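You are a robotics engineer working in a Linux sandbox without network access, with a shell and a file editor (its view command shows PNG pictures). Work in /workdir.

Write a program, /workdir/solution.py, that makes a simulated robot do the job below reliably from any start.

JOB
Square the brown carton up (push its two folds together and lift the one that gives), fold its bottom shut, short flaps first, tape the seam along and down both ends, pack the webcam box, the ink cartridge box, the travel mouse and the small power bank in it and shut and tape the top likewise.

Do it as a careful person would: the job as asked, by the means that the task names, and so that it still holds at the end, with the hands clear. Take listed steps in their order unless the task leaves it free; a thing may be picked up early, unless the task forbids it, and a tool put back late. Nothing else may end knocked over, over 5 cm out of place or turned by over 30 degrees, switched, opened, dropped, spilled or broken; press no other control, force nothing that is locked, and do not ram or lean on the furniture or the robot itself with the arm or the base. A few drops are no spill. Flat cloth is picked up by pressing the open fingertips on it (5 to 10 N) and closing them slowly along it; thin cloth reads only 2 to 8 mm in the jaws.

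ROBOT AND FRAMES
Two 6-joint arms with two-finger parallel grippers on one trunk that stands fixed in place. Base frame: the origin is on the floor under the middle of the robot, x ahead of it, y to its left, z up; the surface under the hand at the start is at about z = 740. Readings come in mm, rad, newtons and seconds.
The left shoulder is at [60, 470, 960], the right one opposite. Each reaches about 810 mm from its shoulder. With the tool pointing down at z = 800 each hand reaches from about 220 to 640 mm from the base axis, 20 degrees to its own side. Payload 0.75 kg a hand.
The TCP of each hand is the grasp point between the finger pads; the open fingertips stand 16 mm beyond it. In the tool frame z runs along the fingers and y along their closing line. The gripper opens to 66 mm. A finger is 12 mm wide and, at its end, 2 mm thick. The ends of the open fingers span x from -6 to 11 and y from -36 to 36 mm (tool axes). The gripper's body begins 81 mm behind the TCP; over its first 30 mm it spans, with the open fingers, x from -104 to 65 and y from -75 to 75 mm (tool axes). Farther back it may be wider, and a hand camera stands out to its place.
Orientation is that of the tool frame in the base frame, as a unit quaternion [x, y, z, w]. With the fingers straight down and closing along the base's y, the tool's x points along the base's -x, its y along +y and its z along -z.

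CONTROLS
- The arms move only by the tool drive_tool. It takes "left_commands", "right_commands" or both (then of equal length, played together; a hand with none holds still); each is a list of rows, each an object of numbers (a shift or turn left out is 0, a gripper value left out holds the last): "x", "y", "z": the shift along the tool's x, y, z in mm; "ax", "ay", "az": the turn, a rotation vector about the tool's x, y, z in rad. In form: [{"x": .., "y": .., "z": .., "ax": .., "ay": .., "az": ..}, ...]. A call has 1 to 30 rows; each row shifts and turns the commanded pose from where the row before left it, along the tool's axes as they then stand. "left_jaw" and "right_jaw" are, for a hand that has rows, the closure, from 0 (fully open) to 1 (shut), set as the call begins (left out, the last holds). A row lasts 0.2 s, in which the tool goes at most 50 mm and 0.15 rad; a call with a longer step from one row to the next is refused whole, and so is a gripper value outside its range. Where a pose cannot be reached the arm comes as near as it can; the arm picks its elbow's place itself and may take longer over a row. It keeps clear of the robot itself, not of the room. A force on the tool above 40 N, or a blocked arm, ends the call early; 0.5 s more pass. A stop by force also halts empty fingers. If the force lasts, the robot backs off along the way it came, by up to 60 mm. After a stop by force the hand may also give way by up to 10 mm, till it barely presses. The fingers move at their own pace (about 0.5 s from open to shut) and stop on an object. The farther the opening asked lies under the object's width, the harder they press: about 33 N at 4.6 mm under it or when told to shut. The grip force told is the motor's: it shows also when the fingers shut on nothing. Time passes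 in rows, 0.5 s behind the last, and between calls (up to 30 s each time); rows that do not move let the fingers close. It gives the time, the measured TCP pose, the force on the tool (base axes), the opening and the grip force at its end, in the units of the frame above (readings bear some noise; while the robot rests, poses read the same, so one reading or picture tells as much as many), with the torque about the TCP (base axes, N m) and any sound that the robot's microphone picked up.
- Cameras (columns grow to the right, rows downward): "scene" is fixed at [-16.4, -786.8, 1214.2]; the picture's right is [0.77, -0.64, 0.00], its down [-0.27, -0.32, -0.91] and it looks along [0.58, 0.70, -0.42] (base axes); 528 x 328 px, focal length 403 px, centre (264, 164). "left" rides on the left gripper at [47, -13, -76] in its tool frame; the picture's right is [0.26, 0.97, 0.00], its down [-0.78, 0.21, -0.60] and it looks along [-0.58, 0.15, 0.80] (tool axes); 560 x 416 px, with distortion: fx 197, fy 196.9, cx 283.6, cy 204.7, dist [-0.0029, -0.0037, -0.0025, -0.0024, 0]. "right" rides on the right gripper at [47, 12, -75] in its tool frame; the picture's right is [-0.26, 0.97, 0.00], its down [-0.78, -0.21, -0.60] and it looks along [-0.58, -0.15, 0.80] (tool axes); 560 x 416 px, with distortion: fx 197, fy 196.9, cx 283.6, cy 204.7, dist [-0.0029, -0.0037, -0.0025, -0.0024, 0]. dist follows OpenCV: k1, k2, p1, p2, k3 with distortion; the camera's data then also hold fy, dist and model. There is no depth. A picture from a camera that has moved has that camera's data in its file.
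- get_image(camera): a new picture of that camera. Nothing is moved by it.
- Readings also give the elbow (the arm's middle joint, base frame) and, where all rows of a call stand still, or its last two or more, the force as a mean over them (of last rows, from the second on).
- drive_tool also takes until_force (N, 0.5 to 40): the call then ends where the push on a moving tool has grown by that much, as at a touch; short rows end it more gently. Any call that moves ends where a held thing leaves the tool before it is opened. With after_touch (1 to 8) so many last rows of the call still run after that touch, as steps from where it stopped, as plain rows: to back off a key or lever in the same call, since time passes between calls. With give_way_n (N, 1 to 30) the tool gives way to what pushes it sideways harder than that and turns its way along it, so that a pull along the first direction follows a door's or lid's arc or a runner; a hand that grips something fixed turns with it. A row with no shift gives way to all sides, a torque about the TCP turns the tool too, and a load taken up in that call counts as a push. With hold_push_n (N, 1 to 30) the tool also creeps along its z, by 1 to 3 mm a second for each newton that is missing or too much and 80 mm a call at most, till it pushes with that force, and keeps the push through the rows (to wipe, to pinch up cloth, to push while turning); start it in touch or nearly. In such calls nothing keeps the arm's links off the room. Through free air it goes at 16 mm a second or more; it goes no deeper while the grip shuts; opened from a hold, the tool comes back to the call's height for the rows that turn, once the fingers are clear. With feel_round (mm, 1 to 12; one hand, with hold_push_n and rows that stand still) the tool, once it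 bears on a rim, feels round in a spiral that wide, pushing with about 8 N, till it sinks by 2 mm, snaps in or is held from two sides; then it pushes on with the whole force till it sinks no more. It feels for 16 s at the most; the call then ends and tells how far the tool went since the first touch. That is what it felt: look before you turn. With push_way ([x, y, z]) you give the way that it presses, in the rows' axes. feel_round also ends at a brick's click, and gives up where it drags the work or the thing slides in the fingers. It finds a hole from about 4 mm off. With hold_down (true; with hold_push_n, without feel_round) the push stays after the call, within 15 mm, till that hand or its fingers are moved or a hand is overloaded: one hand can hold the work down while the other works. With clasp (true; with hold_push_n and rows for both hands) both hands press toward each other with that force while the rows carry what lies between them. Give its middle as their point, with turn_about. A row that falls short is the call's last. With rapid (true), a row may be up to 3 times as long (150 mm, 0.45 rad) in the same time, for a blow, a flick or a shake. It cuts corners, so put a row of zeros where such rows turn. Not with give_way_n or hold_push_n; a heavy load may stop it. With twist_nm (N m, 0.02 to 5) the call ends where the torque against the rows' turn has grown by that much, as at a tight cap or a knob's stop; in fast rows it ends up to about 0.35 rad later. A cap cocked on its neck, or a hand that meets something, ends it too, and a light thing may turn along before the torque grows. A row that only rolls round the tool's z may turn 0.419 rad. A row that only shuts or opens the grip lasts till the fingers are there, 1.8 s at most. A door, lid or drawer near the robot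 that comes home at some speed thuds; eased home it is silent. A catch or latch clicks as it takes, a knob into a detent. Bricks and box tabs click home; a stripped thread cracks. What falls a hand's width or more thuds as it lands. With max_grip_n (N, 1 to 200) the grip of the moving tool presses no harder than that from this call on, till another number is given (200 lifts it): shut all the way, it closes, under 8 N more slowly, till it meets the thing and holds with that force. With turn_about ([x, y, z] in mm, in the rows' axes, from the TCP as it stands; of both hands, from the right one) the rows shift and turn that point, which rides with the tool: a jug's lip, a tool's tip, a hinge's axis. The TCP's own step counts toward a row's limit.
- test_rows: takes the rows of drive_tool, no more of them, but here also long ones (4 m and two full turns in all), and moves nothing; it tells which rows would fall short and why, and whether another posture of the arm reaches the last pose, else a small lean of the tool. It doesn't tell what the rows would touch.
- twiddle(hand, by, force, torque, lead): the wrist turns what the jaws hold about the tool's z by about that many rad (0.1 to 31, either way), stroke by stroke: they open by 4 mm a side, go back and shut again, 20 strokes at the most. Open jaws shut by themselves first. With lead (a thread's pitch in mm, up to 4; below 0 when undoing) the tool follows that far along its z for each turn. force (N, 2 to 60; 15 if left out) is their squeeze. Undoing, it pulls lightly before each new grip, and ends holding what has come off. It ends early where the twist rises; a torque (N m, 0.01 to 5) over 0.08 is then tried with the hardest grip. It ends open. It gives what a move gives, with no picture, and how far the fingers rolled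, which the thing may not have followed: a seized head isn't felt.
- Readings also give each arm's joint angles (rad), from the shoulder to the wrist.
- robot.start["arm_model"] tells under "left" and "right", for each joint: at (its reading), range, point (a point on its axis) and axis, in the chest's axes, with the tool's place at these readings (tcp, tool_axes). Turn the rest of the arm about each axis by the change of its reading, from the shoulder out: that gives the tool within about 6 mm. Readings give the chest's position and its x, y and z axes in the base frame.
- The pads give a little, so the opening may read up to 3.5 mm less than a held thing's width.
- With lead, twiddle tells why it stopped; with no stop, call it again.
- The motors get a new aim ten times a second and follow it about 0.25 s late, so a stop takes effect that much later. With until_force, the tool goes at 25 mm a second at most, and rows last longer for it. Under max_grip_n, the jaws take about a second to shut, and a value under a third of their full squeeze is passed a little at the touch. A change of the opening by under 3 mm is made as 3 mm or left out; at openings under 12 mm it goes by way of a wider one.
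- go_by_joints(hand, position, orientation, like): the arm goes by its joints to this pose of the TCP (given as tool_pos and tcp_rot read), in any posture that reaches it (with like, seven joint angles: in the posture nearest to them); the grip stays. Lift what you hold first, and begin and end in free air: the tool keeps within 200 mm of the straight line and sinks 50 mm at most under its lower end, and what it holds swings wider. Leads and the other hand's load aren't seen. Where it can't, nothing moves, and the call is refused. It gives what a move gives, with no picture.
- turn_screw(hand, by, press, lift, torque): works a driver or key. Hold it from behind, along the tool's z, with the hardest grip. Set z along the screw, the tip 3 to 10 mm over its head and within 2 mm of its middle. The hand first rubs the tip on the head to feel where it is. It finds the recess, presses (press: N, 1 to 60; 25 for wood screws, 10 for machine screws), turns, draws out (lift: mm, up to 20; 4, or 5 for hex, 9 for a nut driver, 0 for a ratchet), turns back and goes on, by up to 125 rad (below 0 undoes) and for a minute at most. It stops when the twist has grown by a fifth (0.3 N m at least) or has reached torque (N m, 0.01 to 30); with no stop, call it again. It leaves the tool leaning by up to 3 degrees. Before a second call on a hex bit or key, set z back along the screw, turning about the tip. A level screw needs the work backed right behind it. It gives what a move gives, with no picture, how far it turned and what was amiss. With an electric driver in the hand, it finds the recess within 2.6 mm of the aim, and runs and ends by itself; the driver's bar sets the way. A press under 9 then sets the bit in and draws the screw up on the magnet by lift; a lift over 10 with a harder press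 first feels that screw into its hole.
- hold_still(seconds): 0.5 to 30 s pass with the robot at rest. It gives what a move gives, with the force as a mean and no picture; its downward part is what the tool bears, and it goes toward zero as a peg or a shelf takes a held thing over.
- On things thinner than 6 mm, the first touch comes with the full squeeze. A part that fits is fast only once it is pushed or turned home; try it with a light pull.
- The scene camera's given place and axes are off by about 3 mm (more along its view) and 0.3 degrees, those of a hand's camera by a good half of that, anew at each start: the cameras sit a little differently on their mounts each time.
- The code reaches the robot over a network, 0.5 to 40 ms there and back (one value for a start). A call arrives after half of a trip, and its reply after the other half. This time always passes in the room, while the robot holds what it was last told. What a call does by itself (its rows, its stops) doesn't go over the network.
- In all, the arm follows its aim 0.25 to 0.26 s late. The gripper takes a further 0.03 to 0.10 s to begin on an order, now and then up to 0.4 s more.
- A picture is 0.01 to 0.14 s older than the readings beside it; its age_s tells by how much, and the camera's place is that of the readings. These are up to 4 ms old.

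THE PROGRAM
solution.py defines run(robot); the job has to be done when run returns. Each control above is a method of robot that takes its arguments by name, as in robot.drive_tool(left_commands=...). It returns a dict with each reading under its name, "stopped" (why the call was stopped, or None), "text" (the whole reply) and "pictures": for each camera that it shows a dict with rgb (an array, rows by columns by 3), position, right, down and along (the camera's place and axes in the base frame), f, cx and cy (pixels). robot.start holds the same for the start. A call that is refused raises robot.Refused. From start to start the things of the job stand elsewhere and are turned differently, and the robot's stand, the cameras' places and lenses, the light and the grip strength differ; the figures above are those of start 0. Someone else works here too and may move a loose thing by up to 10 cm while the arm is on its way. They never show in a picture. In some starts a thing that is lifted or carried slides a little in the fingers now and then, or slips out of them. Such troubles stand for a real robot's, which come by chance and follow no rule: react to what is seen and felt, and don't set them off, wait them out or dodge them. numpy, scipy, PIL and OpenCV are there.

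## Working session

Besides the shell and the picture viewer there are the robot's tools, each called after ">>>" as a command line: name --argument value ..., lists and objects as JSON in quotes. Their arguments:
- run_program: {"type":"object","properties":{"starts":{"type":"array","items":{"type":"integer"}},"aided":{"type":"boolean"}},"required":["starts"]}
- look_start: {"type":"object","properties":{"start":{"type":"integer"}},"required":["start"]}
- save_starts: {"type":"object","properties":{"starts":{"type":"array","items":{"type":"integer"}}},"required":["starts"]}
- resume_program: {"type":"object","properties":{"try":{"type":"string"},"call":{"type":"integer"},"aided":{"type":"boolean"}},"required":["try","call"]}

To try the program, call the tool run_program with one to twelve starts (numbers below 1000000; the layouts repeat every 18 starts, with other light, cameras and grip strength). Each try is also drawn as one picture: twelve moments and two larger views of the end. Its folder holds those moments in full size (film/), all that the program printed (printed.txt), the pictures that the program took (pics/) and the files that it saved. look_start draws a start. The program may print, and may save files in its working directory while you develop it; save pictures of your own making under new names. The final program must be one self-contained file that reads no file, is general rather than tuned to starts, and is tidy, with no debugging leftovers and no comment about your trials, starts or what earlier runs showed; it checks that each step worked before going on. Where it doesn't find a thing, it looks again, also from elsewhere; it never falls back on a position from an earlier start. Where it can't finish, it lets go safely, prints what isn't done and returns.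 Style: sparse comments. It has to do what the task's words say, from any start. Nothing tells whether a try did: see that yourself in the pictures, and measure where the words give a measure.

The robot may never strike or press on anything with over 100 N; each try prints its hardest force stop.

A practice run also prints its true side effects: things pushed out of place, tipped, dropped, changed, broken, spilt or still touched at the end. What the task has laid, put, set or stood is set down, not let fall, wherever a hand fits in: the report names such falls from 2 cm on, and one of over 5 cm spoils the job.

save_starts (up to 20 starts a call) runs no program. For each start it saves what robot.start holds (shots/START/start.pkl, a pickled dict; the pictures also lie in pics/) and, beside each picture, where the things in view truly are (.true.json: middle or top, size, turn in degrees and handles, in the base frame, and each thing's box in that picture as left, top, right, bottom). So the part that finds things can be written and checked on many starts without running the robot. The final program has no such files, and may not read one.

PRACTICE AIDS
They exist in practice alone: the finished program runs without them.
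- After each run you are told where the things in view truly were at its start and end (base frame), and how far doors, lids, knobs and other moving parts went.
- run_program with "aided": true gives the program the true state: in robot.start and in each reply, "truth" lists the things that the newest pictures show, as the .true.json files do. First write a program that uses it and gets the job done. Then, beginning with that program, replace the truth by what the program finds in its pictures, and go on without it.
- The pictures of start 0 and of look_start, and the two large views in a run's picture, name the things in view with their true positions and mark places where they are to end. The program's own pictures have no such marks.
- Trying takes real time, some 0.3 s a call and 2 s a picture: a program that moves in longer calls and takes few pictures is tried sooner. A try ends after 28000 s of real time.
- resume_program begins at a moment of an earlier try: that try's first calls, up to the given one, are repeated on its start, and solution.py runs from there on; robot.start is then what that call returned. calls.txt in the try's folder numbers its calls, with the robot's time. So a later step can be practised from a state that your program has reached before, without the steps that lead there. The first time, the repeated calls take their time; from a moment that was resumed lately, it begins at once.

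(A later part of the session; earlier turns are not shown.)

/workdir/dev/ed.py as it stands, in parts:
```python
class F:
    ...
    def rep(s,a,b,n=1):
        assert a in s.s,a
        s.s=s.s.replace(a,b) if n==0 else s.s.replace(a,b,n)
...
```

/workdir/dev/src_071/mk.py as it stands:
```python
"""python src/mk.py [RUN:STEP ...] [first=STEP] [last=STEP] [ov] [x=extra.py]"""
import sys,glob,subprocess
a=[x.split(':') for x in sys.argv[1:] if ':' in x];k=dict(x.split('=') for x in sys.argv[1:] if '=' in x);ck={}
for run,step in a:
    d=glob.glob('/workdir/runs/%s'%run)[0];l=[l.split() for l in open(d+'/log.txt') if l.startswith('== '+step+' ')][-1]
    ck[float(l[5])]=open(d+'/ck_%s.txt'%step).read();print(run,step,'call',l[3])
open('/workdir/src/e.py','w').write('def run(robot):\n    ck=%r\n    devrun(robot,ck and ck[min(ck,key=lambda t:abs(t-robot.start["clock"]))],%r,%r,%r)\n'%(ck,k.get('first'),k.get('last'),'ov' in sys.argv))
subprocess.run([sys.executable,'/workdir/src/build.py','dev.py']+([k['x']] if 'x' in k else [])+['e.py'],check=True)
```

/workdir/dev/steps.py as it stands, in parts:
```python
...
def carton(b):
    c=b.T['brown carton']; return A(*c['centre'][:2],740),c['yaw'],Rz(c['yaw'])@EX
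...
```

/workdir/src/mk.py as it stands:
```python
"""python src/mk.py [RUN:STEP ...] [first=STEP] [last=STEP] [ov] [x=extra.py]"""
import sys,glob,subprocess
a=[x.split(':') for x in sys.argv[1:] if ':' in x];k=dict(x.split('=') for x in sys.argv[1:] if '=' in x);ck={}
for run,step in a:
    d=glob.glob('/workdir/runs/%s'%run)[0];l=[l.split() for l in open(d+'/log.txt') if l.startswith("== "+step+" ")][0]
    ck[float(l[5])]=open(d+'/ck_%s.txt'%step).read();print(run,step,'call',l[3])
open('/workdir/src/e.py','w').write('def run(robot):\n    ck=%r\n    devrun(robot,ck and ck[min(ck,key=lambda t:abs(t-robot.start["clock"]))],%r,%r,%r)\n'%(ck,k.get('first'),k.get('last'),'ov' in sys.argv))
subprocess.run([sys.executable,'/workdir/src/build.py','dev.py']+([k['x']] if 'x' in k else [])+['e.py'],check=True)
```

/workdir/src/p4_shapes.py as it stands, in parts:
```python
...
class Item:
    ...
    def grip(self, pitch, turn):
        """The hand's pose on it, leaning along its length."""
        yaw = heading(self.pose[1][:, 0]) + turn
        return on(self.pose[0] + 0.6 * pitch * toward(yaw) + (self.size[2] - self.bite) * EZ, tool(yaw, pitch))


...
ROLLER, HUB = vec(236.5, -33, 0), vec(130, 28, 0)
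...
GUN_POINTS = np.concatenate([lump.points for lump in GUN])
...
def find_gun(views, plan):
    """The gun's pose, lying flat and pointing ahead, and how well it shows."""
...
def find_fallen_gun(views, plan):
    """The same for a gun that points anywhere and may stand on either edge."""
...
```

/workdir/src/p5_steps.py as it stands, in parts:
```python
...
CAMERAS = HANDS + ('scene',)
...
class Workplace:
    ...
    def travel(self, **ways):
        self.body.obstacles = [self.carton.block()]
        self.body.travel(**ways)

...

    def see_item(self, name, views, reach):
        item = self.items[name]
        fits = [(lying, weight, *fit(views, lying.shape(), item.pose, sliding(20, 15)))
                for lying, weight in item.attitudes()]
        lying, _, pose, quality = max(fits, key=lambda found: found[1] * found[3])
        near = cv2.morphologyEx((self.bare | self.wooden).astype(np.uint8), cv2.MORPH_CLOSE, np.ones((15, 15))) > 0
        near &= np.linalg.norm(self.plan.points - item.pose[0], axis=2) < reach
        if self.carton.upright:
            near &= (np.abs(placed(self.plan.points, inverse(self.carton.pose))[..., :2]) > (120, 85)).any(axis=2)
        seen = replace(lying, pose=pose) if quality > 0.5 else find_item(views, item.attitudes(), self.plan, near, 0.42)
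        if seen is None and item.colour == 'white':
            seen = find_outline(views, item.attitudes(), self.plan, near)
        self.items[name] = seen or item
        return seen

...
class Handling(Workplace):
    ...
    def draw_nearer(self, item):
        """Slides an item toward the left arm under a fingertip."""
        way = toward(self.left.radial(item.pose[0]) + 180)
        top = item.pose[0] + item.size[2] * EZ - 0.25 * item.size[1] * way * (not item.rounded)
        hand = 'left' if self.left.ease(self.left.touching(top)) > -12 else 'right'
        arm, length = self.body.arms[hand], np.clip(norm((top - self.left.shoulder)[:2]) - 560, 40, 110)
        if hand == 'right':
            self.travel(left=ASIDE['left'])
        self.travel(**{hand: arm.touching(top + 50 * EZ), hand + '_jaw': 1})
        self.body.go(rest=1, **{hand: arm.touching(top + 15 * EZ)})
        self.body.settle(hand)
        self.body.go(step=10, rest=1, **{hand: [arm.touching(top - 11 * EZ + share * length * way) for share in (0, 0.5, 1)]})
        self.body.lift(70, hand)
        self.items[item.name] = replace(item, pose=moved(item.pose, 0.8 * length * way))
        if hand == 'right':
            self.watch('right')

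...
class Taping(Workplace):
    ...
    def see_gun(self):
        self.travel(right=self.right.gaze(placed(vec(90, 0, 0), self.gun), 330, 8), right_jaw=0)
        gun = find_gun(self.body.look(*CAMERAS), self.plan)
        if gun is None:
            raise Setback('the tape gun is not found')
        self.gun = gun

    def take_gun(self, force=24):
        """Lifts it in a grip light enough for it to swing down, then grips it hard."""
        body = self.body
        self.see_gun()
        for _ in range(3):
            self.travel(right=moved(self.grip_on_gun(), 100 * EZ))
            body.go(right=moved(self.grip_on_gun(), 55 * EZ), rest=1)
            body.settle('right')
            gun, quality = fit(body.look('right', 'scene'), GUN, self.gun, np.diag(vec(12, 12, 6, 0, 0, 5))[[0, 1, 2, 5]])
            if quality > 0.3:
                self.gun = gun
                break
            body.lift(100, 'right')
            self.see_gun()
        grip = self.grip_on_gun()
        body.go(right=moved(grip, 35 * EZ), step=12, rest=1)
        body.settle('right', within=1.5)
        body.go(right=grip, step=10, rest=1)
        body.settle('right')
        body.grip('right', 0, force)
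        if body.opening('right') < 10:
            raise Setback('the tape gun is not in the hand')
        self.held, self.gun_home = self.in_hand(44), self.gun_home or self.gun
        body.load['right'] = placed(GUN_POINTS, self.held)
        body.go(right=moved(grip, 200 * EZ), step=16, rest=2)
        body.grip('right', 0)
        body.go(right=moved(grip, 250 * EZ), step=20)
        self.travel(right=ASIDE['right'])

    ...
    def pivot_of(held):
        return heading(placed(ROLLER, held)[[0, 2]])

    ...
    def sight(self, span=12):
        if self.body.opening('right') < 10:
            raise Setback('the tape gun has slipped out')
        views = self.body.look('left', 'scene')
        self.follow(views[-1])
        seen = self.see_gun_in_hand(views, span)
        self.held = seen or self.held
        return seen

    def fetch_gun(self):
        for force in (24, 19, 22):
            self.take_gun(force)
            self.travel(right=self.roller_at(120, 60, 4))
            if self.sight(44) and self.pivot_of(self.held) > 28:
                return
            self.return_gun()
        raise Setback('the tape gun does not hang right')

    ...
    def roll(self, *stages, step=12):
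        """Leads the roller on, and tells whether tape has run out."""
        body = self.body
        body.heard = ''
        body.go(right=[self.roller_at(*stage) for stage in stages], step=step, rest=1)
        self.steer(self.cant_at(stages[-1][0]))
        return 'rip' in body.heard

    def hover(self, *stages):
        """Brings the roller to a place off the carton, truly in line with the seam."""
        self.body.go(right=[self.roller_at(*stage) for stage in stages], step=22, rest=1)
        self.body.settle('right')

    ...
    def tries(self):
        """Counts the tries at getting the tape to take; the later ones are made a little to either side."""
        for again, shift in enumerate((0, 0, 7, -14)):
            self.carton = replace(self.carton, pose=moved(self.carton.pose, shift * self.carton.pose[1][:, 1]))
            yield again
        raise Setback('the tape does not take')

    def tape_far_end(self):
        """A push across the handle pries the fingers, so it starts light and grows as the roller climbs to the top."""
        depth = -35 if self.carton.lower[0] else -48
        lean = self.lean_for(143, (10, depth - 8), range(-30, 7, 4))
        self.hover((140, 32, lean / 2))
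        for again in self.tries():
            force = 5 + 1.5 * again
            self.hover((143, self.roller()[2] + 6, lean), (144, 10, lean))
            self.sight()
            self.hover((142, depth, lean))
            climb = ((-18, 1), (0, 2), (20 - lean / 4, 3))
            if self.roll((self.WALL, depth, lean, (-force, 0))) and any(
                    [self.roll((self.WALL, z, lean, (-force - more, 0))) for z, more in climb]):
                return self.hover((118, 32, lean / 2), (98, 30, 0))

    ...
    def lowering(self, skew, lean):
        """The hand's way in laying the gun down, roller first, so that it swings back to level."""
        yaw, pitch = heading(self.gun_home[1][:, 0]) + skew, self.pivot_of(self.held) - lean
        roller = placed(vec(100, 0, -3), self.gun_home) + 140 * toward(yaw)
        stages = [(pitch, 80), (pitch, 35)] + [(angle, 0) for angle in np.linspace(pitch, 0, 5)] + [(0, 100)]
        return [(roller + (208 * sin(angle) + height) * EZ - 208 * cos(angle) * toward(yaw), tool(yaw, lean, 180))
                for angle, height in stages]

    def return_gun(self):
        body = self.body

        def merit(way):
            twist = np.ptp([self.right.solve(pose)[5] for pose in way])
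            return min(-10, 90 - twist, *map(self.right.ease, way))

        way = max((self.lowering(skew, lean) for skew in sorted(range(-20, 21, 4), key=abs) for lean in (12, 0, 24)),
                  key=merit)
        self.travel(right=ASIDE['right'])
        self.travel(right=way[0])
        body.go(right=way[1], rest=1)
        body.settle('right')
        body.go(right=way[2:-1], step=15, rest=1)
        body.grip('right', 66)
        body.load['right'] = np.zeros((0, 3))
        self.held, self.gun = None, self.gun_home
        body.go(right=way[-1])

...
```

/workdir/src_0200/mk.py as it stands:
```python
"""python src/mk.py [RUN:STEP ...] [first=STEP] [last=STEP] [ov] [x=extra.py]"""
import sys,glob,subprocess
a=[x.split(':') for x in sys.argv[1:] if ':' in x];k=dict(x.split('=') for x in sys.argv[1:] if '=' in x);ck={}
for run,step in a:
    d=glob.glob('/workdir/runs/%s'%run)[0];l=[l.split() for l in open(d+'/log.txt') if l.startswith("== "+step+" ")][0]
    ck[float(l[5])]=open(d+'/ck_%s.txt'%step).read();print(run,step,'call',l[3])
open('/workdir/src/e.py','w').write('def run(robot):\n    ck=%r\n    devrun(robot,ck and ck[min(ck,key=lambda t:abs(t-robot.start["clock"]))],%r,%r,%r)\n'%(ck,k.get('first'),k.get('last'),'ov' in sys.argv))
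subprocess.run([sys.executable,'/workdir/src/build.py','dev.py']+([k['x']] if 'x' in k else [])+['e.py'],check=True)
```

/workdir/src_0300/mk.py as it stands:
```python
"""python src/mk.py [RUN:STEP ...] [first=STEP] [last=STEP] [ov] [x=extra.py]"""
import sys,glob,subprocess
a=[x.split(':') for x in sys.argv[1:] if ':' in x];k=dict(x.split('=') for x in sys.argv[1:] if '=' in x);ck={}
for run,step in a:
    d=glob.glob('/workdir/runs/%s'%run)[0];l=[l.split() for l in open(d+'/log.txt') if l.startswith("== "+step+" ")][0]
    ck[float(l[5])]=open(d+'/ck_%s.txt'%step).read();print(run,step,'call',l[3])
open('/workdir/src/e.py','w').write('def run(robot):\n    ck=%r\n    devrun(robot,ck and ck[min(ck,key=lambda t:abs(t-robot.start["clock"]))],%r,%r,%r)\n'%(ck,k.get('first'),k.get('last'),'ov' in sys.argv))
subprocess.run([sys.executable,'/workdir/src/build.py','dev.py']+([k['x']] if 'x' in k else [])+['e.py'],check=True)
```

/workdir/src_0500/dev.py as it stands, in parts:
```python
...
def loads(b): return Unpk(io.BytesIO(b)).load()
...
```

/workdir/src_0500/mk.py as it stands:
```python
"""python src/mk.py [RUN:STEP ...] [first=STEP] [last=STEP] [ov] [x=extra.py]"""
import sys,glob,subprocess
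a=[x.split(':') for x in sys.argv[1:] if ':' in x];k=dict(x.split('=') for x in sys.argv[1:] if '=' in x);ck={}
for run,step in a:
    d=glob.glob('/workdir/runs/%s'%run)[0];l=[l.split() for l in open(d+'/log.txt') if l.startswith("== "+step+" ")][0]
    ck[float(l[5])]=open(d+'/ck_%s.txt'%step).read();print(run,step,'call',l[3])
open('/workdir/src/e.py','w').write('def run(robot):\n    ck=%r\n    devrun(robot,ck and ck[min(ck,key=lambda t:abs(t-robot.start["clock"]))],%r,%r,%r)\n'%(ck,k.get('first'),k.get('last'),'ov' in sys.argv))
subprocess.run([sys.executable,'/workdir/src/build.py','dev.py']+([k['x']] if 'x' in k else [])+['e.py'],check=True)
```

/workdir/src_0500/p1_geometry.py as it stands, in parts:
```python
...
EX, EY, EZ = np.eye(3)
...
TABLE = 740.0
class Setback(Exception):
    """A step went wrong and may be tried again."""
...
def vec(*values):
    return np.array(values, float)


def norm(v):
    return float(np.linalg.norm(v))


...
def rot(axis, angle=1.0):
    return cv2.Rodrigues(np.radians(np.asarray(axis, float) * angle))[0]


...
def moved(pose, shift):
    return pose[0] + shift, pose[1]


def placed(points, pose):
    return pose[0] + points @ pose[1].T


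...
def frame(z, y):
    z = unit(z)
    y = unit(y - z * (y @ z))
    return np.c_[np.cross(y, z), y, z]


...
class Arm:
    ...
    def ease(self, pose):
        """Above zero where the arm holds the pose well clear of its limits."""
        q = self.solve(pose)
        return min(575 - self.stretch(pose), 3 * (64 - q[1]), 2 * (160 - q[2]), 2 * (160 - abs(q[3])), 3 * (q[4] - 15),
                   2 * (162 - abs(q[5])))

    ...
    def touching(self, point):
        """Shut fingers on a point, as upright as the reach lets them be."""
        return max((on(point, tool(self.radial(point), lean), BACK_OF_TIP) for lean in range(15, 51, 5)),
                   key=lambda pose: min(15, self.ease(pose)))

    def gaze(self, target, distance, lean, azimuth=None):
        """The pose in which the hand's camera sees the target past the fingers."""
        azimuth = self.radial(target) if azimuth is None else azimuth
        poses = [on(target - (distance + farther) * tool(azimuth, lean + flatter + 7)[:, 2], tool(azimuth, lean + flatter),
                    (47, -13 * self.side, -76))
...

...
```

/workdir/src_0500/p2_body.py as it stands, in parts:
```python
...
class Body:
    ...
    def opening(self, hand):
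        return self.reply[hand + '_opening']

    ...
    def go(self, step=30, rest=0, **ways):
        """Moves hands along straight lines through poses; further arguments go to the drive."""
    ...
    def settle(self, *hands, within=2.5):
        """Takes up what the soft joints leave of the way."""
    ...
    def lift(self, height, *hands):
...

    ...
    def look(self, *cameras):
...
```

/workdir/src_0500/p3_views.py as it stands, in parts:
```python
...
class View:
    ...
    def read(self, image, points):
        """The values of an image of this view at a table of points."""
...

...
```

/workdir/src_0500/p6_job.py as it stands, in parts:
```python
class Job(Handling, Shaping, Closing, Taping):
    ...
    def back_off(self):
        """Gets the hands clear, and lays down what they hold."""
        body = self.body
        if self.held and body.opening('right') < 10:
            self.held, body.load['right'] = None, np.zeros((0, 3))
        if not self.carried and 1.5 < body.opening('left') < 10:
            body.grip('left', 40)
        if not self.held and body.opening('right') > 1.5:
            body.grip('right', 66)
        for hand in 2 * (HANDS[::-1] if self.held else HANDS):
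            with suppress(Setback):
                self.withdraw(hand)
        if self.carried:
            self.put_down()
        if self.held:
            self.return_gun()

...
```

```bash
cd /workdir && export OMP_NUM_THREADS=1 OPENBLAS_NUM_THREADS=1 && cat > /tmp/e1.py <<'EOF'
exec(open('dev/ed.py').read())
with F('src/p5_steps.py') as f:
    f.rep('''    def see_item(self, name, views, reach):''','''    def stroke(self, hand, top, way):
        """Draws a fingertip along while it presses on the top of a thing."""
        body, arm = self.body, self.body.arms[hand]
        self.travel(**{hand: arm.touching(top + 50 * EZ), hand + '_jaw': 1})
        body.go(rest=1, **{hand: arm.touching(top + 15 * EZ)})
        body.settle(hand)
        body.go(step=10, rest=1, **{hand: [arm.touching(top - 11 * EZ + share * way) for share in (0, 0.5, 1)]})
        body.lift(70, hand)

    def see_item(self, name, views, reach):''')
    f.rep('''        arm, length = self.body.arms[hand], np.clip(norm((top - self.left.shoulder)[:2]) - 560, 40, 110)
''','''        length = np.clip(norm((top - self.left.shoulder)[:2]) - 560, 40, 110)
''')
    f.rep('''        self.travel(**{hand: arm.touching(top + 50 * EZ), hand + '_jaw': 1})
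        self.body.go(rest=1, **{hand: arm.touching(top + 15 * EZ)})
        self.body.settle(hand)
        self.body.go(step=10, rest=1, **{hand: [arm.touching(top - 11 * EZ + share * length * way) for share in (0, 0.5, 1)]})
        self.body.lift(70, hand)
''','''        self.stroke(hand, top, length * way)
''')
    f.rep('''        self.travel(right=self.right.gaze(placed(vec(90, 0, 0), self.gun), 330, 8), right_jaw=0)
        gun = find_gun(self.body.look(*CAMERAS), self.plan)
        if gun is None:
            raise Setback('the tape gun is not found')
        self.gun = gun

    def take_gun(self, force=24):''','''        """Looks for it where it was, then round about. If it stands on edge, it is tipped over."""
        views = []
        for x, y, distance in ((0, 0, 330), (-70, 110, 430), (-70, -90, 430)):
            spot = placed(vec(90, 0, 0), self.gun) + (x, y, 0)
            self.travel(right=self.right.gaze(spot, distance, 8), right_jaw=0)
            views += self.body.look('right', 'scene')
            gun, quality = find_gun(views, self.plan)
            if quality > 0.33:
                break
        else:
            gun, quality = find_fallen_gun(views, self.plan)
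        if quality < 0.27:
            raise Setback('the tape gun is not found')
        self.gun, up = gun, gun[1][:, 2]
        if up[2] < 0.5:
            points = placed(GUN_POINTS, gun)
            self.stroke('right', points[points[:, 2] > points[:, 2].max() - 4].mean(axis=0), -75 * up)
            raise Setback('the tape gun stood on edge')

    def grips_gun(self):
        return 10 < self.body.opening('right') < 40

    def take_gun(self, force=21):''')
    f.rep('''        body.grip('right', 0, force)
        if body.opening('right') < 10:''','''        body.grip('right', 0, force)
        if not self.grips_gun():''')
    f.rep('''        if self.body.opening('right') < 10:
            raise Setback('the tape gun has slipped out')''','''        if not self.grips_gun():
            raise Setback('the tape gun has slipped out')''')
    f.rep('for force in (24, 19, 22):','for force in (21, 17, 19):')
    f.rep('self.pivot_of(self.held) > 28:','self.pivot_of(self.held) > 36:')
    f.rep('''        depth = -35 if self.carton.lower[0] else -48
''','''        depth = -37 if self.carton.lower[0] else -41
''')
    f.rep('''        self.hover((140, 32, lean / 2))
        for again in self.tries():
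            force = 5 + 1.5 * again
''','''
        def climb(force, *heights):
            return any([self.roll((self.WALL, z, lean, (-force - more, 0))) for more, z in enumerate(heights)])

        self.hover((140, 32, lean / 2))
        for again in self.tries():
''')
    f.rep('''            climb = ((-18, 1), (0, 2), (20 - lean / 4, 3))
            if self.roll((self.WALL, depth, lean, (-force, 0))) and any(
                    [self.roll((self.WALL, z, lean, (-force - more, 0))) for z, more in climb]):
''','''            if climb(5 + 1.5 * again, depth, depth + 20) and climb(7 + 1.5 * again, 0, 20 - lean / 4):
''')
    f.rep('stages = [(pitch, 80), (pitch, 35)]','stages = [(pitch, 150), (pitch, 35)]')
    f.rep('''        way = max((self.lowering(skew, lean) for skew in sorted(range(-20, 21, 4), key=abs) for lean in (12, 0, 24)),
                  key=merit)
''','''        leans = [lean for lean in (12, 0, 24) if lean < max(1, self.pivot_of(self.held) - 3)]
        way = max((self.lowering(skew, lean) for skew in sorted(range(-20, 21, 4), key=abs) for lean in leans), key=merit)
''')
    f.rep('''        body.go(right=way[2:-1], step=15, rest=1)
        body.grip('right', 66)''','''        with suppress(Setback):
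            body.go(right=way[2:-1], step=15, rest=1)
        body.grip('right', 66)''')
with F('src/p6_job.py') as f:
    f.rep("if self.held and body.opening('right') < 10:","if self.held and not self.grips_gun():")
EOF
python /tmp/e1.py && ls runs | tail -14; grep -n "==" runs/085_start67/log.txt | tail -3; python src/mk.py 085_start67:tidy; cat dev/l.sh dev/s.sh
```

```text
083_start56
084_start56
085_start54
085_start56
085_start57
085_start59
085_start60
085_start63
085_start67
085_start68
085_start71
085_start73
085_start76
085_start82
189:== close2 call 496 clock 665.3 real 1025
253:== seal2 call 608 clock 768.0 real 1187
312:== tidy call 740 clock 929.5 real 1446
085_start67 tidy call 740
#!/bin/bash
# l.sh RUN [from-step]
for f in /workdir/runs/$1*/log.txt; do echo "#### $f"; awk -v s="$2" 's==""||f||$0~"^== "s" "{f=1;print}' $f | grep -v '^  File\|^    [~^]\|^    [a-z]\|^ *[~^]*$' | sed 's/ cpu [0-9.]*//; s/ tilt 0//; s/ lo \[0, 0, 0, 0\]//; s/  */ /g; s/, /,/g' | awk '/^ err/{printf " %s",$0;next}{printf "\n%s",$0}' | cut -c1-210; echo; done
#!/bin/bash
for f in /workdir/runs/$1*/log.txt; do echo "#### $(basename $(dirname $f))"; grep -E '^==|SETBACK|BAD|!!|FAILED|DONE|GAVE|^end|Error|packed|tape |hang ' $f | sed 's/ cpu [0-9.]*//; s/ tilt 0//; s/ lo \[.*//; s/  */ /g; s/, /,/g; s/ clock [0-9.]*//; s/ real [0-9]*//' | awk '/^==/{printf " [%s %s]",$2,$4;next}{printf "\n%s",substr($0,1,170)}'; echo; done
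```

>>> resume_program --try "085_start67" --call 740 --aided true

```text
start 67: the program ran to its end; ended at 1189 s after 154 calls; force stops 0; side effects: none; picture: runs/086_start67/film.png
truly, at the start (base frame, mm): brown carton middle [501.0, -37.0, 742.0], turned -84.0 degrees; webcam box middle [617.0, 174.0, 765.0], turned -30.0 degrees; brown carton inside top [457.0, -42.0, 818.0], turned -84.0 degrees; ink cartridge box middle [528.0, 272.0, 764.0], turned 177.0 degrees; travel mouse middle [496.0, 129.0, 756.0], turned 72.0 degrees; small power bank middle [341.0, 312.0, 751.0], turned 120.0 degrees; brown carton left bottom flap middle [413.0, -12.0, 748.0], turned to 0.0 degrees (shut 90.0, open 0.0); brown carton front bottom flap middle [413.0, -47.0, 742.0], turned to 0.0 degrees (shut 90.0, open 0.0); brown carton back bottom flap middle [429.0, -196.0, 751.0], turned to 0.0 degrees (shut 90.0, open 0.0); brown carton right bottom flap middle [437.0, -231.0, 744.0], turned to -0.0 degrees (shut 90.0, open 0.0); brown carton left wall middle [497.0, -2.0, 748.0], turned to 2.0 degrees (shut 90.0, open 0.0); brown carton back wall middle [518.0, -186.0, 751.0], turned to 178.0 degrees (shut 90.0, open 0.0); brown carton left top flap middle [581.0, 7.0, 748.0], turned to 0.0 degrees (shut 90.0, open 0.0); brown carton right wall middle [522.0, -221.0, 744.0], turned to 2.0 degrees (shut 90.0, open 0.0); brown carton front top flap middle [589.0, -27.0, 742.0], turned to 0.0 degrees (shut 90.0, open 0.0); folded red t-shirt middle [470.0, 670.0, 771.0], turned -89.0 degrees
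truly, at the end (base frame, mm): brown carton middle [391.0, 15.0, 792.0], turned -28.0 degrees; blue tape gun middle [330.0, -425.0, 784.0], turned 15.0 degrees; brown carton right top flap middle [421.0, -89.0, 839.0], turned to 90.0 degrees (shut 90.0, open 0.0); brown carton back top flap middle [340.0, -88.0, 843.0], turned to 90.2 degrees (shut 90.0, open 0.0); brown carton back wall middle [322.0, -122.0, 792.0], turned to 91.7 degrees (shut 90.0, open 0.0); folded red t-shirt middle [470.0, 670.0, 771.0], turned -89.0 degrees; brown carton right wall middle [455.0, -106.0, 792.0], turned to 88.3 degrees (shut 90.0, open 0.0); folded cream t-shirt middle [473.0, 674.0, 750.0], turned -91.0 degrees; black power plug middle [517.0, -659.0, 746.0], turned -90.0 degrees
truly, parts that move: brown carton left bottom flap turns from 90 (shut) to 0 (open) degrees: 0 at the start, 0 to 149.6 on the way, 89.7 at the end; brown carton front bottom flap turns from 90 (shut) to 0 (open) degrees: 0 at the start, -2 to 90.4 on the way, 90 at the end; brown carton back bottom flap turns from 90 (shut) to 0 (open) degrees: 0 at the start, -11 to 90.4 on the way, 90 at the end; brown carton right bottom flap turns from 90 (shut) to 0 (open) degrees: -0 at the start, -0 to 151.9 on the way, 89.7 at the end; brown carton left wall turns from 90 (shut) to 0 (open) degrees: 2 at the start, 2 to 135 on the way, 88.3 at the end; brown carton back wall turns from 90 (shut) to 0 (open) degrees: 178 at the start, 45 to 178 on the way, 91.7 at the end; brown carton left top flap turns from 90 (shut) to 0 (open) degrees: 0 at the start, 0 to 150.6 on the way, 90 at the end; brown carton right wall turns from 90 (shut) to 0 (open) degrees: 2 at the start, 2 to 135 on the way, 88.3 at the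 end
Setback: the tape gun stood on edge
Setback: the tape gun stood on edge
Setback: the tape gun stood on edge
Setback: the tape gun stood on edge
Setback: the tape gun stood on edge
Setback: the tape gun stood on edge
Setback: the tape gun stood on edge
```

```bash
cd /workdir && dev/l.sh 086
```

```text
#### /workdir/runs/086_start67/log.txt

== tidy call 740 clock 929.6 real 0
 754 961s SETBACK the tape gun stood on edge @ tidy_gun:1875 see_gun:2063 see_gun:1603
 776 1000s SETBACK the tape gun stood on edge @ tidy_gun:1875 see_gun:2063 see_gun:1603
 798 1037s SETBACK the tape gun stood on edge @ tidy_gun:1875 see_gun:2063 see_gun:1603
 820 1074s SETBACK the tape gun stood on edge @ tidy_gun:1875 see_gun:2063 see_gun:1603
 842 1110s SETBACK the tape gun stood on edge @ tidy_gun:1875 see_gun:2063 see_gun:1603
 864 1145s SETBACK the tape gun stood on edge @ tidy_gun:1875 see_gun:2063 see_gun:1603
 886 1181s SETBACK the tape gun stood on edge @ tidy_gun:1875 see_gun:2063 see_gun:1603
GAVE UP tidy
end call 894 clock 1189.2 real 269
```

View /workdir/runs/086_start67/film.png

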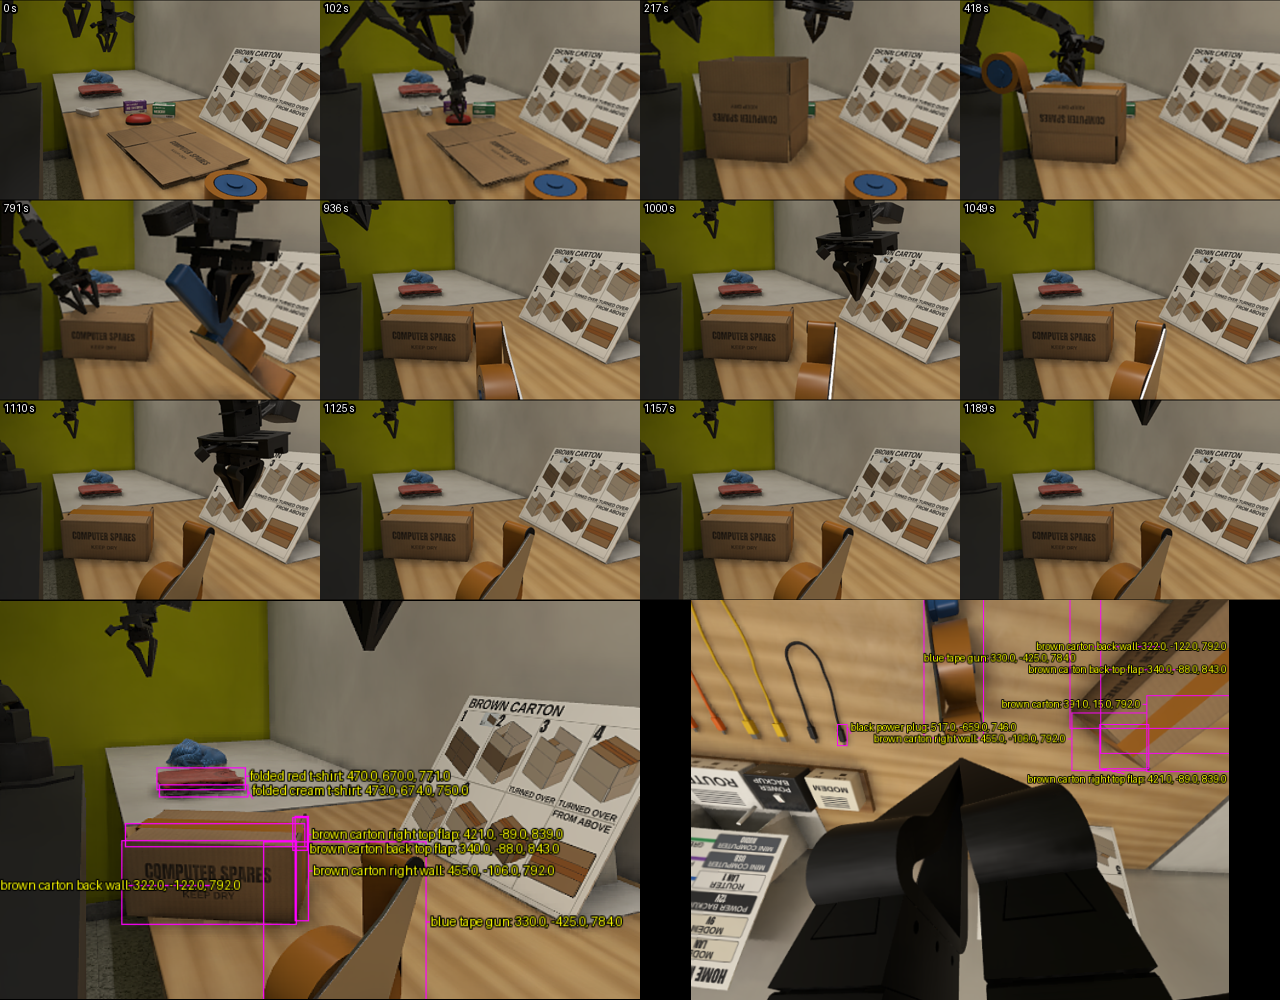

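```bash
cd /workdir && cat dev/pics.py; cat dev/m13.py; ls runs/086_start67/pics | head -30; sed -n 1,30p runs/086_start67/calls.txt | cut -c1-200
```

```text
exec(open('/workdir/dev/off.py').read())
"pics.py RUN cols scale n n n..."
N=[]
for a in sys.argv[4:]: N+=list(range(int(a.split('-')[0]),int(a.split('-')[-1])+1))
b,V,T=load(sys.argv[1],min(N),max(N))
tile([label(v.rgb,v.n) for v in V if v.n in N],int(sys.argv[2]),scale=float(sys.argv[3]))
exec(open('/workdir/dev/off.py').read())
import re
for f in sorted(glob.glob('/workdir/runs/%s/log.txt'%sys.argv[1])):
    run=f.split('/')[-2];N=[int(n) for n in re.findall(r'(\d+) \d+s (?:gun at|SETBACK the tape gun is not found)',open(f).read())];o=[]
    for k,n in enumerate(N[:int(sys.argv[2])]):
        b,V,T=load(run,n-2,n);t=V[-1].T.get('blue tape gun')
        for fn in (find_gun,find_fallen_gun)[:1+(k==int(sys.argv[3]))]:
            t0=time.process_time();g,q=fn(V,Plan())
            o.append('%d q%.2f'%(n,q)+(' e%.0f w%.0f'%(norm(placed(vec(96,17.5,0),g)-t['centre']),g[1][2,2]) if g and t else ' -')+(' cpu%.0f'%(time.process_time()-t0) if fn!=find_gun else ''))
    print(run[-2:],', '.join(o))
792_scene.json
792_scene.png
794_right.json
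794_right.png
795_scene.json
795_scene.png
797_right.json
797_right.png
798_scene.json
798_scene.png
800_right.json
800_right.png
801_scene.json
801_scene.png
807_left.json
807_left.png
808_right.json
808_right.png
809_scene.json
809_scene.png
816_right.json
816_right.png
817_scene.json
817_scene.png
819_right.json
819_right.png
820_scene.json
820_scene.png
822_right.json
822_right.png
1 0.0 s get_image
2 4.0 s drive_tool
3 4.0 s get_image
4 4.0 s get_image
5 6.8 s drive_tool
6 6.8 s get_image
7 6.8 s get_image
8 9.5 s drive_tool
9 9.5 s get_image
10 9.6 s get_image
11 13.3 s drive_tool
12 13.3 s get_image
13 13.3 s get_image
14 16.1 s drive_tool
15 16.1 s get_image
16 16.1 s get_image
17 19.1 s drive_tool
18 19.1 s get_image
19 19.1 s get_image
20 23.2 s drive_tool
21 23.3 s get_image
22 23.3 s get_image
23 26.8 s drive_tool
24 26.8 s get_image
25 26.9 s get_image
26 29.4 s drive_tool
27 29.4 s get_image
28 29.4 s get_image
29 29.5 s get_image
30 61.4 s drive_tool
```

```bash
cd /workdir && export OMP_NUM_THREADS=1 OPENBLAS_NUM_THREADS=1 && cat > /tmp/e1.py <<'EOF'
exec(open('dev/ed.py').read())
with F('src/p5_steps.py') as f:
    f.rep('''            points = placed(GUN_POINTS, gun)
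            self.stroke('right', points[points[:, 2] > points[:, 2].max() - 4].mean(axis=0), -75 * up)
''','''            self.stroke('right', placed(HUB, gun) + 52 * EZ + 8 * up, -85 * up)
''')
EOF
python /tmp/e1.py && python src/mk.py 085_start67:tidy
```

```text
085_start67 tidy call 740
```

>>> resume_program --try "085_start67" --call 740 --aided true

```text
start 67: the program ran to its end; ended at 1175 s after 147 calls; force stops 0; side effects: none; picture: runs/087_start67/film.png
truly, at the start (base frame, mm): brown carton middle [501.0, -37.0, 742.0], turned -84.0 degrees; webcam box middle [617.0, 174.0, 765.0], turned -30.0 degrees; brown carton inside top [457.0, -42.0, 818.0], turned -84.0 degrees; ink cartridge box middle [528.0, 272.0, 764.0], turned 177.0 degrees; travel mouse middle [496.0, 129.0, 756.0], turned 72.0 degrees; small power bank middle [341.0, 312.0, 751.0], turned 120.0 degrees; brown carton left bottom flap middle [413.0, -12.0, 748.0], turned to 0.0 degrees (shut 90.0, open 0.0); brown carton front bottom flap middle [413.0, -47.0, 742.0], turned to 0.0 degrees (shut 90.0, open 0.0); brown carton back bottom flap middle [429.0, -196.0, 751.0], turned to 0.0 degrees (shut 90.0, open 0.0); brown carton right bottom flap middle [437.0, -231.0, 744.0], turned to -0.0 degrees (shut 90.0, open 0.0); brown carton left wall middle [497.0, -2.0, 748.0], turned to 2.0 degrees (shut 90.0, open 0.0); brown carton back wall middle [518.0, -186.0, 751.0], turned to 178.0 degrees (shut 90.0, open 0.0); brown carton left top flap middle [581.0, 7.0, 748.0], turned to 0.0 degrees (shut 90.0, open 0.0); brown carton right wall middle [522.0, -221.0, 744.0], turned to 2.0 degrees (shut 90.0, open 0.0); brown carton front top flap middle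 [589.0, -27.0, 742.0], turned to 0.0 degrees (shut 90.0, open 0.0); folded red t-shirt middle [470.0, 670.0, 771.0], turned -89.0 degrees
truly, at the end (base frame, mm): brown carton middle [391.0, 15.0, 792.0], turned -28.0 degrees; brown carton right top flap middle [421.0, -89.0, 839.0], turned to 90.0 degrees (shut 90.0, open 0.0); brown carton back top flap middle [340.0, -88.0, 843.0], turned to 90.2 degrees (shut 90.0, open 0.0); brown carton back wall middle [322.0, -122.0, 792.0], turned to 91.7 degrees (shut 90.0, open 0.0); folded red t-shirt middle [470.0, 670.0, 771.0], turned -89.0 degrees; brown carton right wall middle [455.0, -106.0, 792.0], turned to 88.3 degrees (shut 90.0, open 0.0); folded cream t-shirt middle [473.0, 674.0, 750.0], turned -91.0 degrees; black power plug middle [517.0, -659.0, 746.0], turned -90.0 degrees; black power lead middle [422.0, -690.0, 743.0]
truly, parts that move: brown carton left bottom flap turns from 90 (shut) to 0 (open) degrees: 0 at the start, 0 to 0 on the way, 0 at the end; brown carton front bottom flap turns from 90 (shut) to 0 (open) degrees: 0 at the start, 0 to 0 on the way, 0 at the end; brown carton back bottom flap turns from 90 (shut) to 0 (open) degrees: 0 at the start, 0 to 90 on the way, 90 at the end; brown carton right bottom flap turns from 90 (shut) to 0 (open) degrees: -0 at the start, -0 to -0 on the way, -0 at the end; brown carton left wall turns from 90 (shut) to 0 (open) degrees: 2 at the start, 2 to 88.3 on the way, 88.3 at the end; brown carton back wall turns from 90 (shut) to 0 (open) degrees: 178 at the start, 91.7 to 178 on the way, 91.7 at the end; brown carton left top flap turns from 90 (shut) to 0 (open) degrees: 0 at the start, 0 to 90 on the way, 90 at the end; brown carton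 right wall turns from 90 (shut) to 0 (open) degrees: 2 at the start, 2 to 88.3 on the way, 88.3 at the end
Setback: the tape gun stood on edge
Setback: the tape gun stood on edge
Setback: the tape gun stood on edge
Setback: the tape gun stood on edge
Setback: the tape gun stood on edge
Setback: the tape gun stood on edge
Setback: a pose is out of reach
```

```bash
cd /workdir && dev/l.sh 087
```

```text
#### /workdir/runs/087_start67/log.txt

== tidy call 740 clock 929.6 real 0
 754 960s SETBACK the tape gun stood on edge @ tidy_gun:1874 see_gun:2062 see_gun:1602
 776 999s SETBACK the tape gun stood on edge @ tidy_gun:1874 see_gun:2062 see_gun:1602
 798 1036s SETBACK the tape gun stood on edge @ tidy_gun:1874 see_gun:2062 see_gun:1602
 820 1073s SETBACK the tape gun stood on edge @ tidy_gun:1874 see_gun:2062 see_gun:1602
 842 1111s SETBACK the tape gun stood on edge @ tidy_gun:1874 see_gun:2062 see_gun:1602
 864 1150s SETBACK the tape gun stood on edge @ tidy_gun:1874 see_gun:2062 see_gun:1602
 875 1162s gun at [ 636.9 -582.6] -14 true [644.0,-576.0,769.0]
 878 1165s gun at [ 637.6 -583.1] -14 true [644.0,-576.0,769.0]
 878 1165s SETBACK a pose is out of reach @ tidy_gun:1878 take_gun:1612 travel:959 travel:348 swing:329
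GAVE UP tidy
end call 887 clock 1174.8 real 238
```

```bash
cd /workdir && export OMP_NUM_THREADS=1 OPENBLAS_NUM_THREADS=1 && cat > /tmp/a.py <<'EOF'
exec(open('/workdir/dev/off.py').read())
d=loads(open('runs/087_start67/data.pkl','rb').read())
for s in d['shots']:
    t=s['T'].get('blue tape gun')
    if t and s['camera']=='right': print(s['n'],t['centre'],t['handles'],t['yaw'],t['tilt'])
EOF
python /tmp/a.py; python dev/pics.py 087_start67 3 0.8 742 745 748 756 764 767 778 786 789
```

```text
742 [372.0, -451.0, 789.0] [[349.0, -542.0, 772.0]] 76.0 90
745 [372.0, -451.0, 789.0] [[349.0, -542.0, 772.0]] 76.0 90
748 [372.0, -451.0, 789.0] [[349.0, -542.0, 772.0]] 76.0 90
756 [450.0, -465.0, 789.0] [[421.0, -554.0, 772.0]] 71.0 90
764 [450.0, -465.0, 789.0] [[421.0, -554.0, 772.0]] 71.0 90
767 [450.0, -465.0, 789.0] [[421.0, -554.0, 772.0]] 71.0 90
770 [450.0, -465.0, 789.0] [[421.0, -554.0, 772.0]] 71.0 90
778 [526.0, -484.0, 789.0] [[490.0, -570.0, 772.0]] 67.0 90
786 [526.0, -484.0, 789.0] [[490.0, -570.0, 772.0]] 67.0 90
789 [526.0, -484.0, 789.0] [[490.0, -570.0, 772.0]] 67.0 90
792 [526.0, -484.0, 789.0] [[490.0, -570.0, 772.0]] 67.0 90
800 [601.0, -505.0, 789.0] [[558.0, -588.0, 772.0]] 63.0 90
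808 [601.0, -505.0, 789.0] [[558.0, -588.0, 772.0]] 63.0 90
811 [601.0, -505.0, 789.0] [[558.0, -588.0, 772.0]] 63.0 90
814 [601.0, -505.0, 789.0] [[558.0, -588.0, 772.0]] 63.0 90
822 [669.0, -525.0, 789.0] [[607.0, -594.0, 772.0]] 48.0 90
830 [669.0, -525.0, 789.0] [[607.0, -594.0, 772.0]] 48.0 90
833 [669.0, -525.0, 789.0] [[607.0, -594.0, 772.0]] 48.0 90
836 [669.0, -525.0, 789.0] [[607.0, -594.0, 772.0]] 48.0 90
844 [711.0, -544.0, 789.0] [[630.0, -590.0, 772.0]] 29.0 90
852 [711.0, -544.0, 789.0] [[630.0, -590.0, 772.0]] 29.0 90
855 [711.0, -544.0, 789.0] [[630.0, -590.0, 772.0]] 29.0 90
858 [711.0, -544.0, 789.0] [[630.0, -590.0, 772.0]] 29.0 90
866 [739.0, -580.0, 769.0] [[644.0, -576.0, 769.0]] -13.0 0
874 [739.0, -580.0, 769.0] [[644.0, -576.0, 769.0]] -13.0 0
877 [739.0, -580.0, 769.0] [[644.0, -576.0, 769.0]] -13.0 0
880 [739.0, -580.0, 769.0] [[644.0, -576.0, 769.0]] -13.0 0
```

View /workdir/runs/087_start67/film.png

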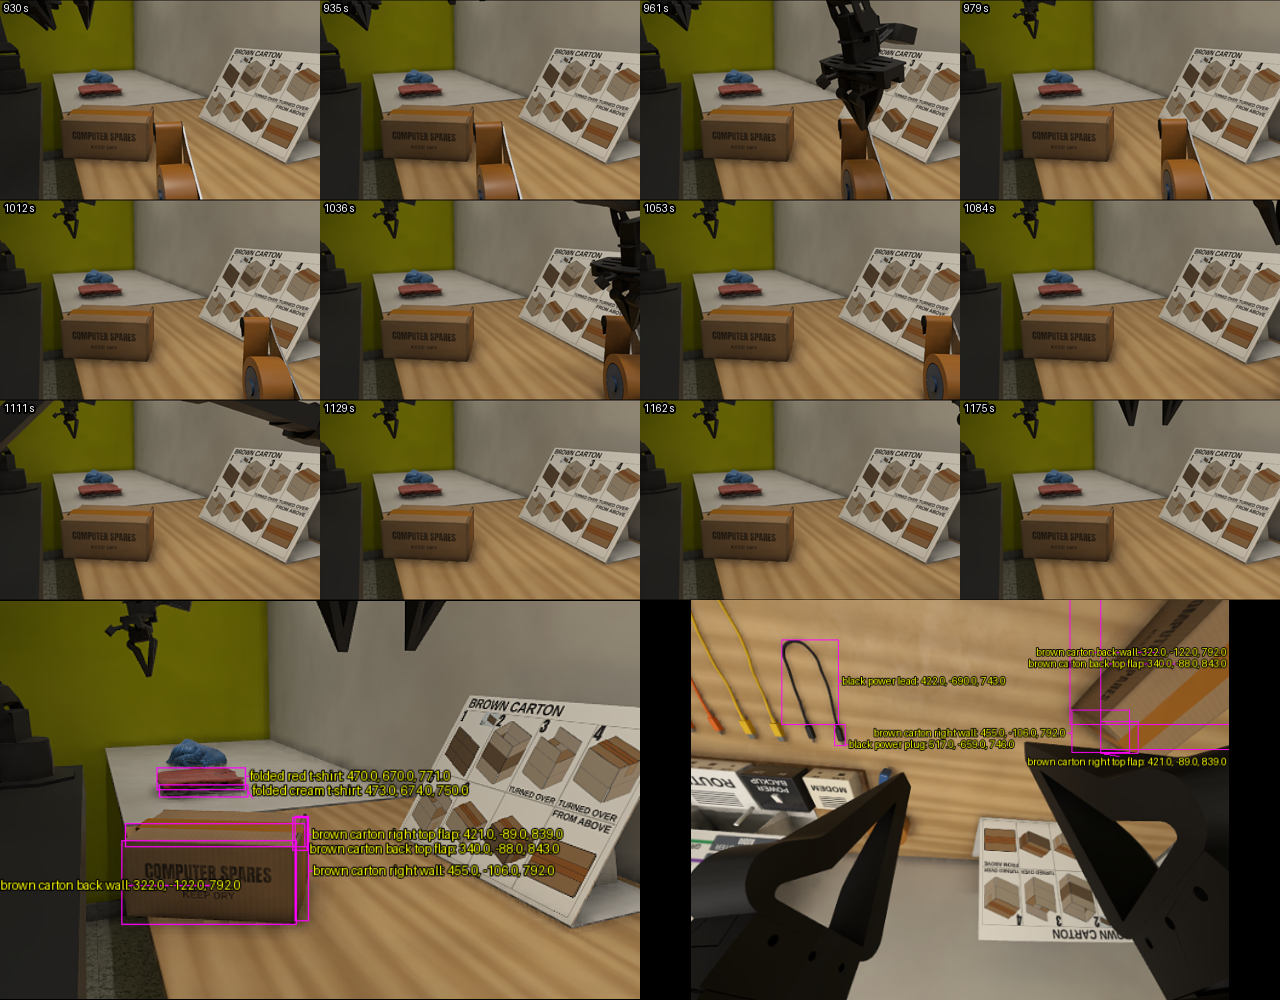

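```bash
cd /workdir && export OMP_NUM_THREADS=1 OPENBLAS_NUM_THREADS=1 && cat > /tmp/e1.py <<'EOF'
exec(open('dev/ed.py').read())
with F('src/p5_steps.py') as f:
    i=f.s.index('    def stroke(self');j=f.s.index('    def see_item(self');f.s=f.s[:i]+f.s[j:]
    f.rep('''        length = np.clip(norm((top - self.left.shoulder)[:2]) - 560, 40, 110)
''','''        arm, length = self.body.arms[hand], np.clip(norm((top - self.left.shoulder)[:2]) - 560, 40, 110)
''')
    f.rep('''        self.stroke(hand, top, length * way)
''','''        self.travel(**{hand: arm.touching(top + 50 * EZ), hand + '_jaw': 1})
        self.body.go(rest=1, **{hand: arm.touching(top + 15 * EZ)})
        self.body.settle(hand)
        self.body.go(step=10, rest=1, **{hand: [arm.touching(top - 11 * EZ + share * length * way) for share in (0, 0.5, 1)]})
        self.body.lift(70, hand)
''')
    f.rep('''        self.gun, up = gun, gun[1][:, 2]
        if up[2] < 0.5:
            self.stroke('right', placed(HUB, gun) + 52 * EZ + 8 * up, -85 * up)
            raise Setback('the tape gun stood on edge')
''','''        self.gun = gun
        if gun[1][2, 2] < 0.5:
            self.lay_gun_flat()
            raise Setback('the tape gun stood on edge')

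    def lay_gun_flat(self):
        """Takes it by the handle and leans it over toward its plate."""
        body, up, handle = self.body, self.gun[1][:, 2], placed(10 * EX, self.gun)
        edge, height = vec(*(handle - 28 * up)[:2], TABLE), max(22, handle[2] - TABLE)

        def pose(side, angle, back=0):
            turn = rot(np.cross(up, EZ), angle)
            return edge + turn @ (28 * up + (height + back) * EZ), turn @ frame(-EZ, side * up)

        side = max((1, -1), key=lambda side: min(self.right.ease(pose(side, angle)) for angle in (0, 50)))
        self.travel(right=pose(side, 0, 140))
        body.go(right=pose(side, 0, 50), rest=1)
        body.settle('right')
        body.go(right=pose(side, 0), step=15, rest=1)
        body.grip('right', 0)
        body.go(right=[pose(side, 25), pose(side, 50)], step=10, rest=1)
        body.grip('right', 60)
        body.go(right=moved(pose(side, 50, 60), 60 * EZ), step=15)
''')
    f.rep("If it stands on edge, it is tipped over.","If it stands on edge, it is laid flat.")
EOF
python /tmp/e1.py && python src/mk.py 085_start67:tidy
```

```text
085_start67 tidy call 740
```

>>> resume_program --try "085_start67" --call 740 --aided true

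```text
start 67: the program ran to its end; ended at 1027 s after 55 calls; force stops 0; side effects: none; picture: runs/088_start67/film.png
truly, at the start (base frame, mm): brown carton middle [501.0, -37.0, 742.0], turned -84.0 degrees; webcam box middle [617.0, 174.0, 765.0], turned -30.0 degrees; brown carton inside top [457.0, -42.0, 818.0], turned -84.0 degrees; ink cartridge box middle [528.0, 272.0, 764.0], turned 177.0 degrees; travel mouse middle [496.0, 129.0, 756.0], turned 72.0 degrees; small power bank middle [341.0, 312.0, 751.0], turned 120.0 degrees; brown carton left bottom flap middle [413.0, -12.0, 748.0], turned to 0.0 degrees (shut 90.0, open 0.0); brown carton front bottom flap middle [413.0, -47.0, 742.0], turned to 0.0 degrees (shut 90.0, open 0.0); brown carton back bottom flap middle [429.0, -196.0, 751.0], turned to 0.0 degrees (shut 90.0, open 0.0); brown carton right bottom flap middle [437.0, -231.0, 744.0], turned to -0.0 degrees (shut 90.0, open 0.0); brown carton left wall middle [497.0, -2.0, 748.0], turned to 2.0 degrees (shut 90.0, open 0.0); brown carton back wall middle [518.0, -186.0, 751.0], turned to 178.0 degrees (shut 90.0, open 0.0); brown carton left top flap middle [581.0, 7.0, 748.0], turned to 0.0 degrees (shut 90.0, open 0.0); brown carton right wall middle [522.0, -221.0, 744.0], turned to 2.0 degrees (shut 90.0, open 0.0); brown carton front top flap middle [589.0, -27.0, 742.0], turned to 0.0 degrees (shut 90.0, open 0.0); folded red t-shirt middle [470.0, 670.0, 771.0], turned -89.0 degrees
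truly, at the end (base frame, mm): brown carton middle [391.0, 15.0, 792.0], turned -28.0 degrees; blue tape gun middle [460.0, -442.0, 769.0], turned 14.0 degrees; black power plug middle [517.0, -659.0, 746.0], turned -90.0 degrees; black power lead middle [422.0, -690.0, 743.0]; black power plug middle [517.0, -721.0, 746.0], turned -90.0 degrees; folded red t-shirt middle [470.0, 670.0, 771.0], turned -89.0 degrees; brown carton right top flap middle [421.0, -89.0, 839.0], turned to 90.0 degrees (shut 90.0, open 0.0); folded cream t-shirt middle [473.0, 674.0, 750.0], turned -91.0 degrees; brown carton back top flap middle [340.0, -88.0, 843.0], turned to 90.2 degrees (shut 90.0, open 0.0); brown carton back wall middle [322.0, -122.0, 792.0], turned to 91.7 degrees (shut 90.0, open 0.0); brown carton right wall middle [455.0, -106.0, 792.0], turned to 88.3 degrees (shut 90.0, open 0.0); yellow network plug middle [518.0, -789.0, 746.0], turned -90.0 degrees
truly, parts that move: brown carton left bottom flap turns from 90 (shut) to 0 (open) degrees: 0 at the start, 0 to 0 on the way, 0 at the end; brown carton front bottom flap turns from 90 (shut) to 0 (open) degrees: 0 at the start, 0 to 0 on the way, 0 at the end; brown carton back bottom flap turns from 90 (shut) to 0 (open) degrees: 0 at the start, 0 to 90 on the way, 90 at the end; brown carton right bottom flap turns from 90 (shut) to 0 (open) degrees: -0 at the start, -0 to -0 on the way, -0 at the end; brown carton left wall turns from 90 (shut) to 0 (open) degrees: 2 at the start, 2 to 88.3 on the way, 88.3 at the end; brown carton back wall turns from 90 (shut) to 0 (open) degrees: 178 at the start, 91.7 to 178 on the way, 91.7 at the end; brown carton left top flap turns from 90 (shut) to 0 (open) degrees: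 0 at the start, 0 to 90 on the way, 90 at the end; brown carton right wall turns from 90 (shut) to 0 (open) degrees: 2 at the start, 2 to 88.3 on the way, 88.3 at the end
Setback: the tape gun stood on edge
```

```bash
cd /workdir && dev/l.sh 088; sed -i 's/087/088/' /tmp/a.py; python /tmp/a.py
```

```text
#### /workdir/runs/088_start67/log.txt

== tidy call 740 clock 929.6 real 0
 757 966s SETBACK the tape gun stood on edge @ tidy_gun:1888 see_gun:2076 see_gun:1597
 !! 763 971.4 ['right hand out of reach,approached as far as the arm can: row 3 (row 3: joint 5 at its end (1 is at']
 !! 765 973.4 ['right hand out of reach,approached as far as the arm can: row 1 (row 1: joint 5 at its end (1 is at']
 768 977s gun at [ 383.8 -555.3] 52 true [389.0,-551.0,769.0]
 771 980s gun at [ 383.8 -555.2] 52 true [389.0,-551.0,769.0]
 795 1027s gun at [ 368.5 -486.1] 13 true [373.0,-481.0,769.0]
DONE [356.4 -53.4 792.3] yaw -28.3 sh 88 up [90,90,90,90] lo [90,90,90,90]
end call 795 clock 1027.3 real 90

742 [372.0, -451.0, 789.0] [[349.0, -542.0, 772.0]] 76.0 90
745 [372.0, -451.0, 789.0] [[349.0, -542.0, 772.0]] 76.0 90
748 [372.0, -451.0, 789.0] [[349.0, -542.0, 772.0]] 76.0 90
759 [433.0, -466.0, 769.0] [[389.0, -551.0, 769.0]] 52.0 0
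767 [433.0, -466.0, 769.0] [[389.0, -551.0, 769.0]] 52.0 0
770 [433.0, -466.0, 769.0] [[389.0, -551.0, 769.0]] 52.0 0
775 [433.0, -466.0, 769.0] [[389.0, -551.0, 769.0]] 52.0 0
794 [460.0, -442.0, 769.0] [[373.0, -481.0, 769.0]] 14.0 0
```

```bash
cd /workdir && export OMP_NUM_THREADS=1 OPENBLAS_NUM_THREADS=1 && python src/mk.py 085_start68:seal 085_start54:seal last=tip
```

```text
085_start68 seal call 289
085_start54 seal call 271
```

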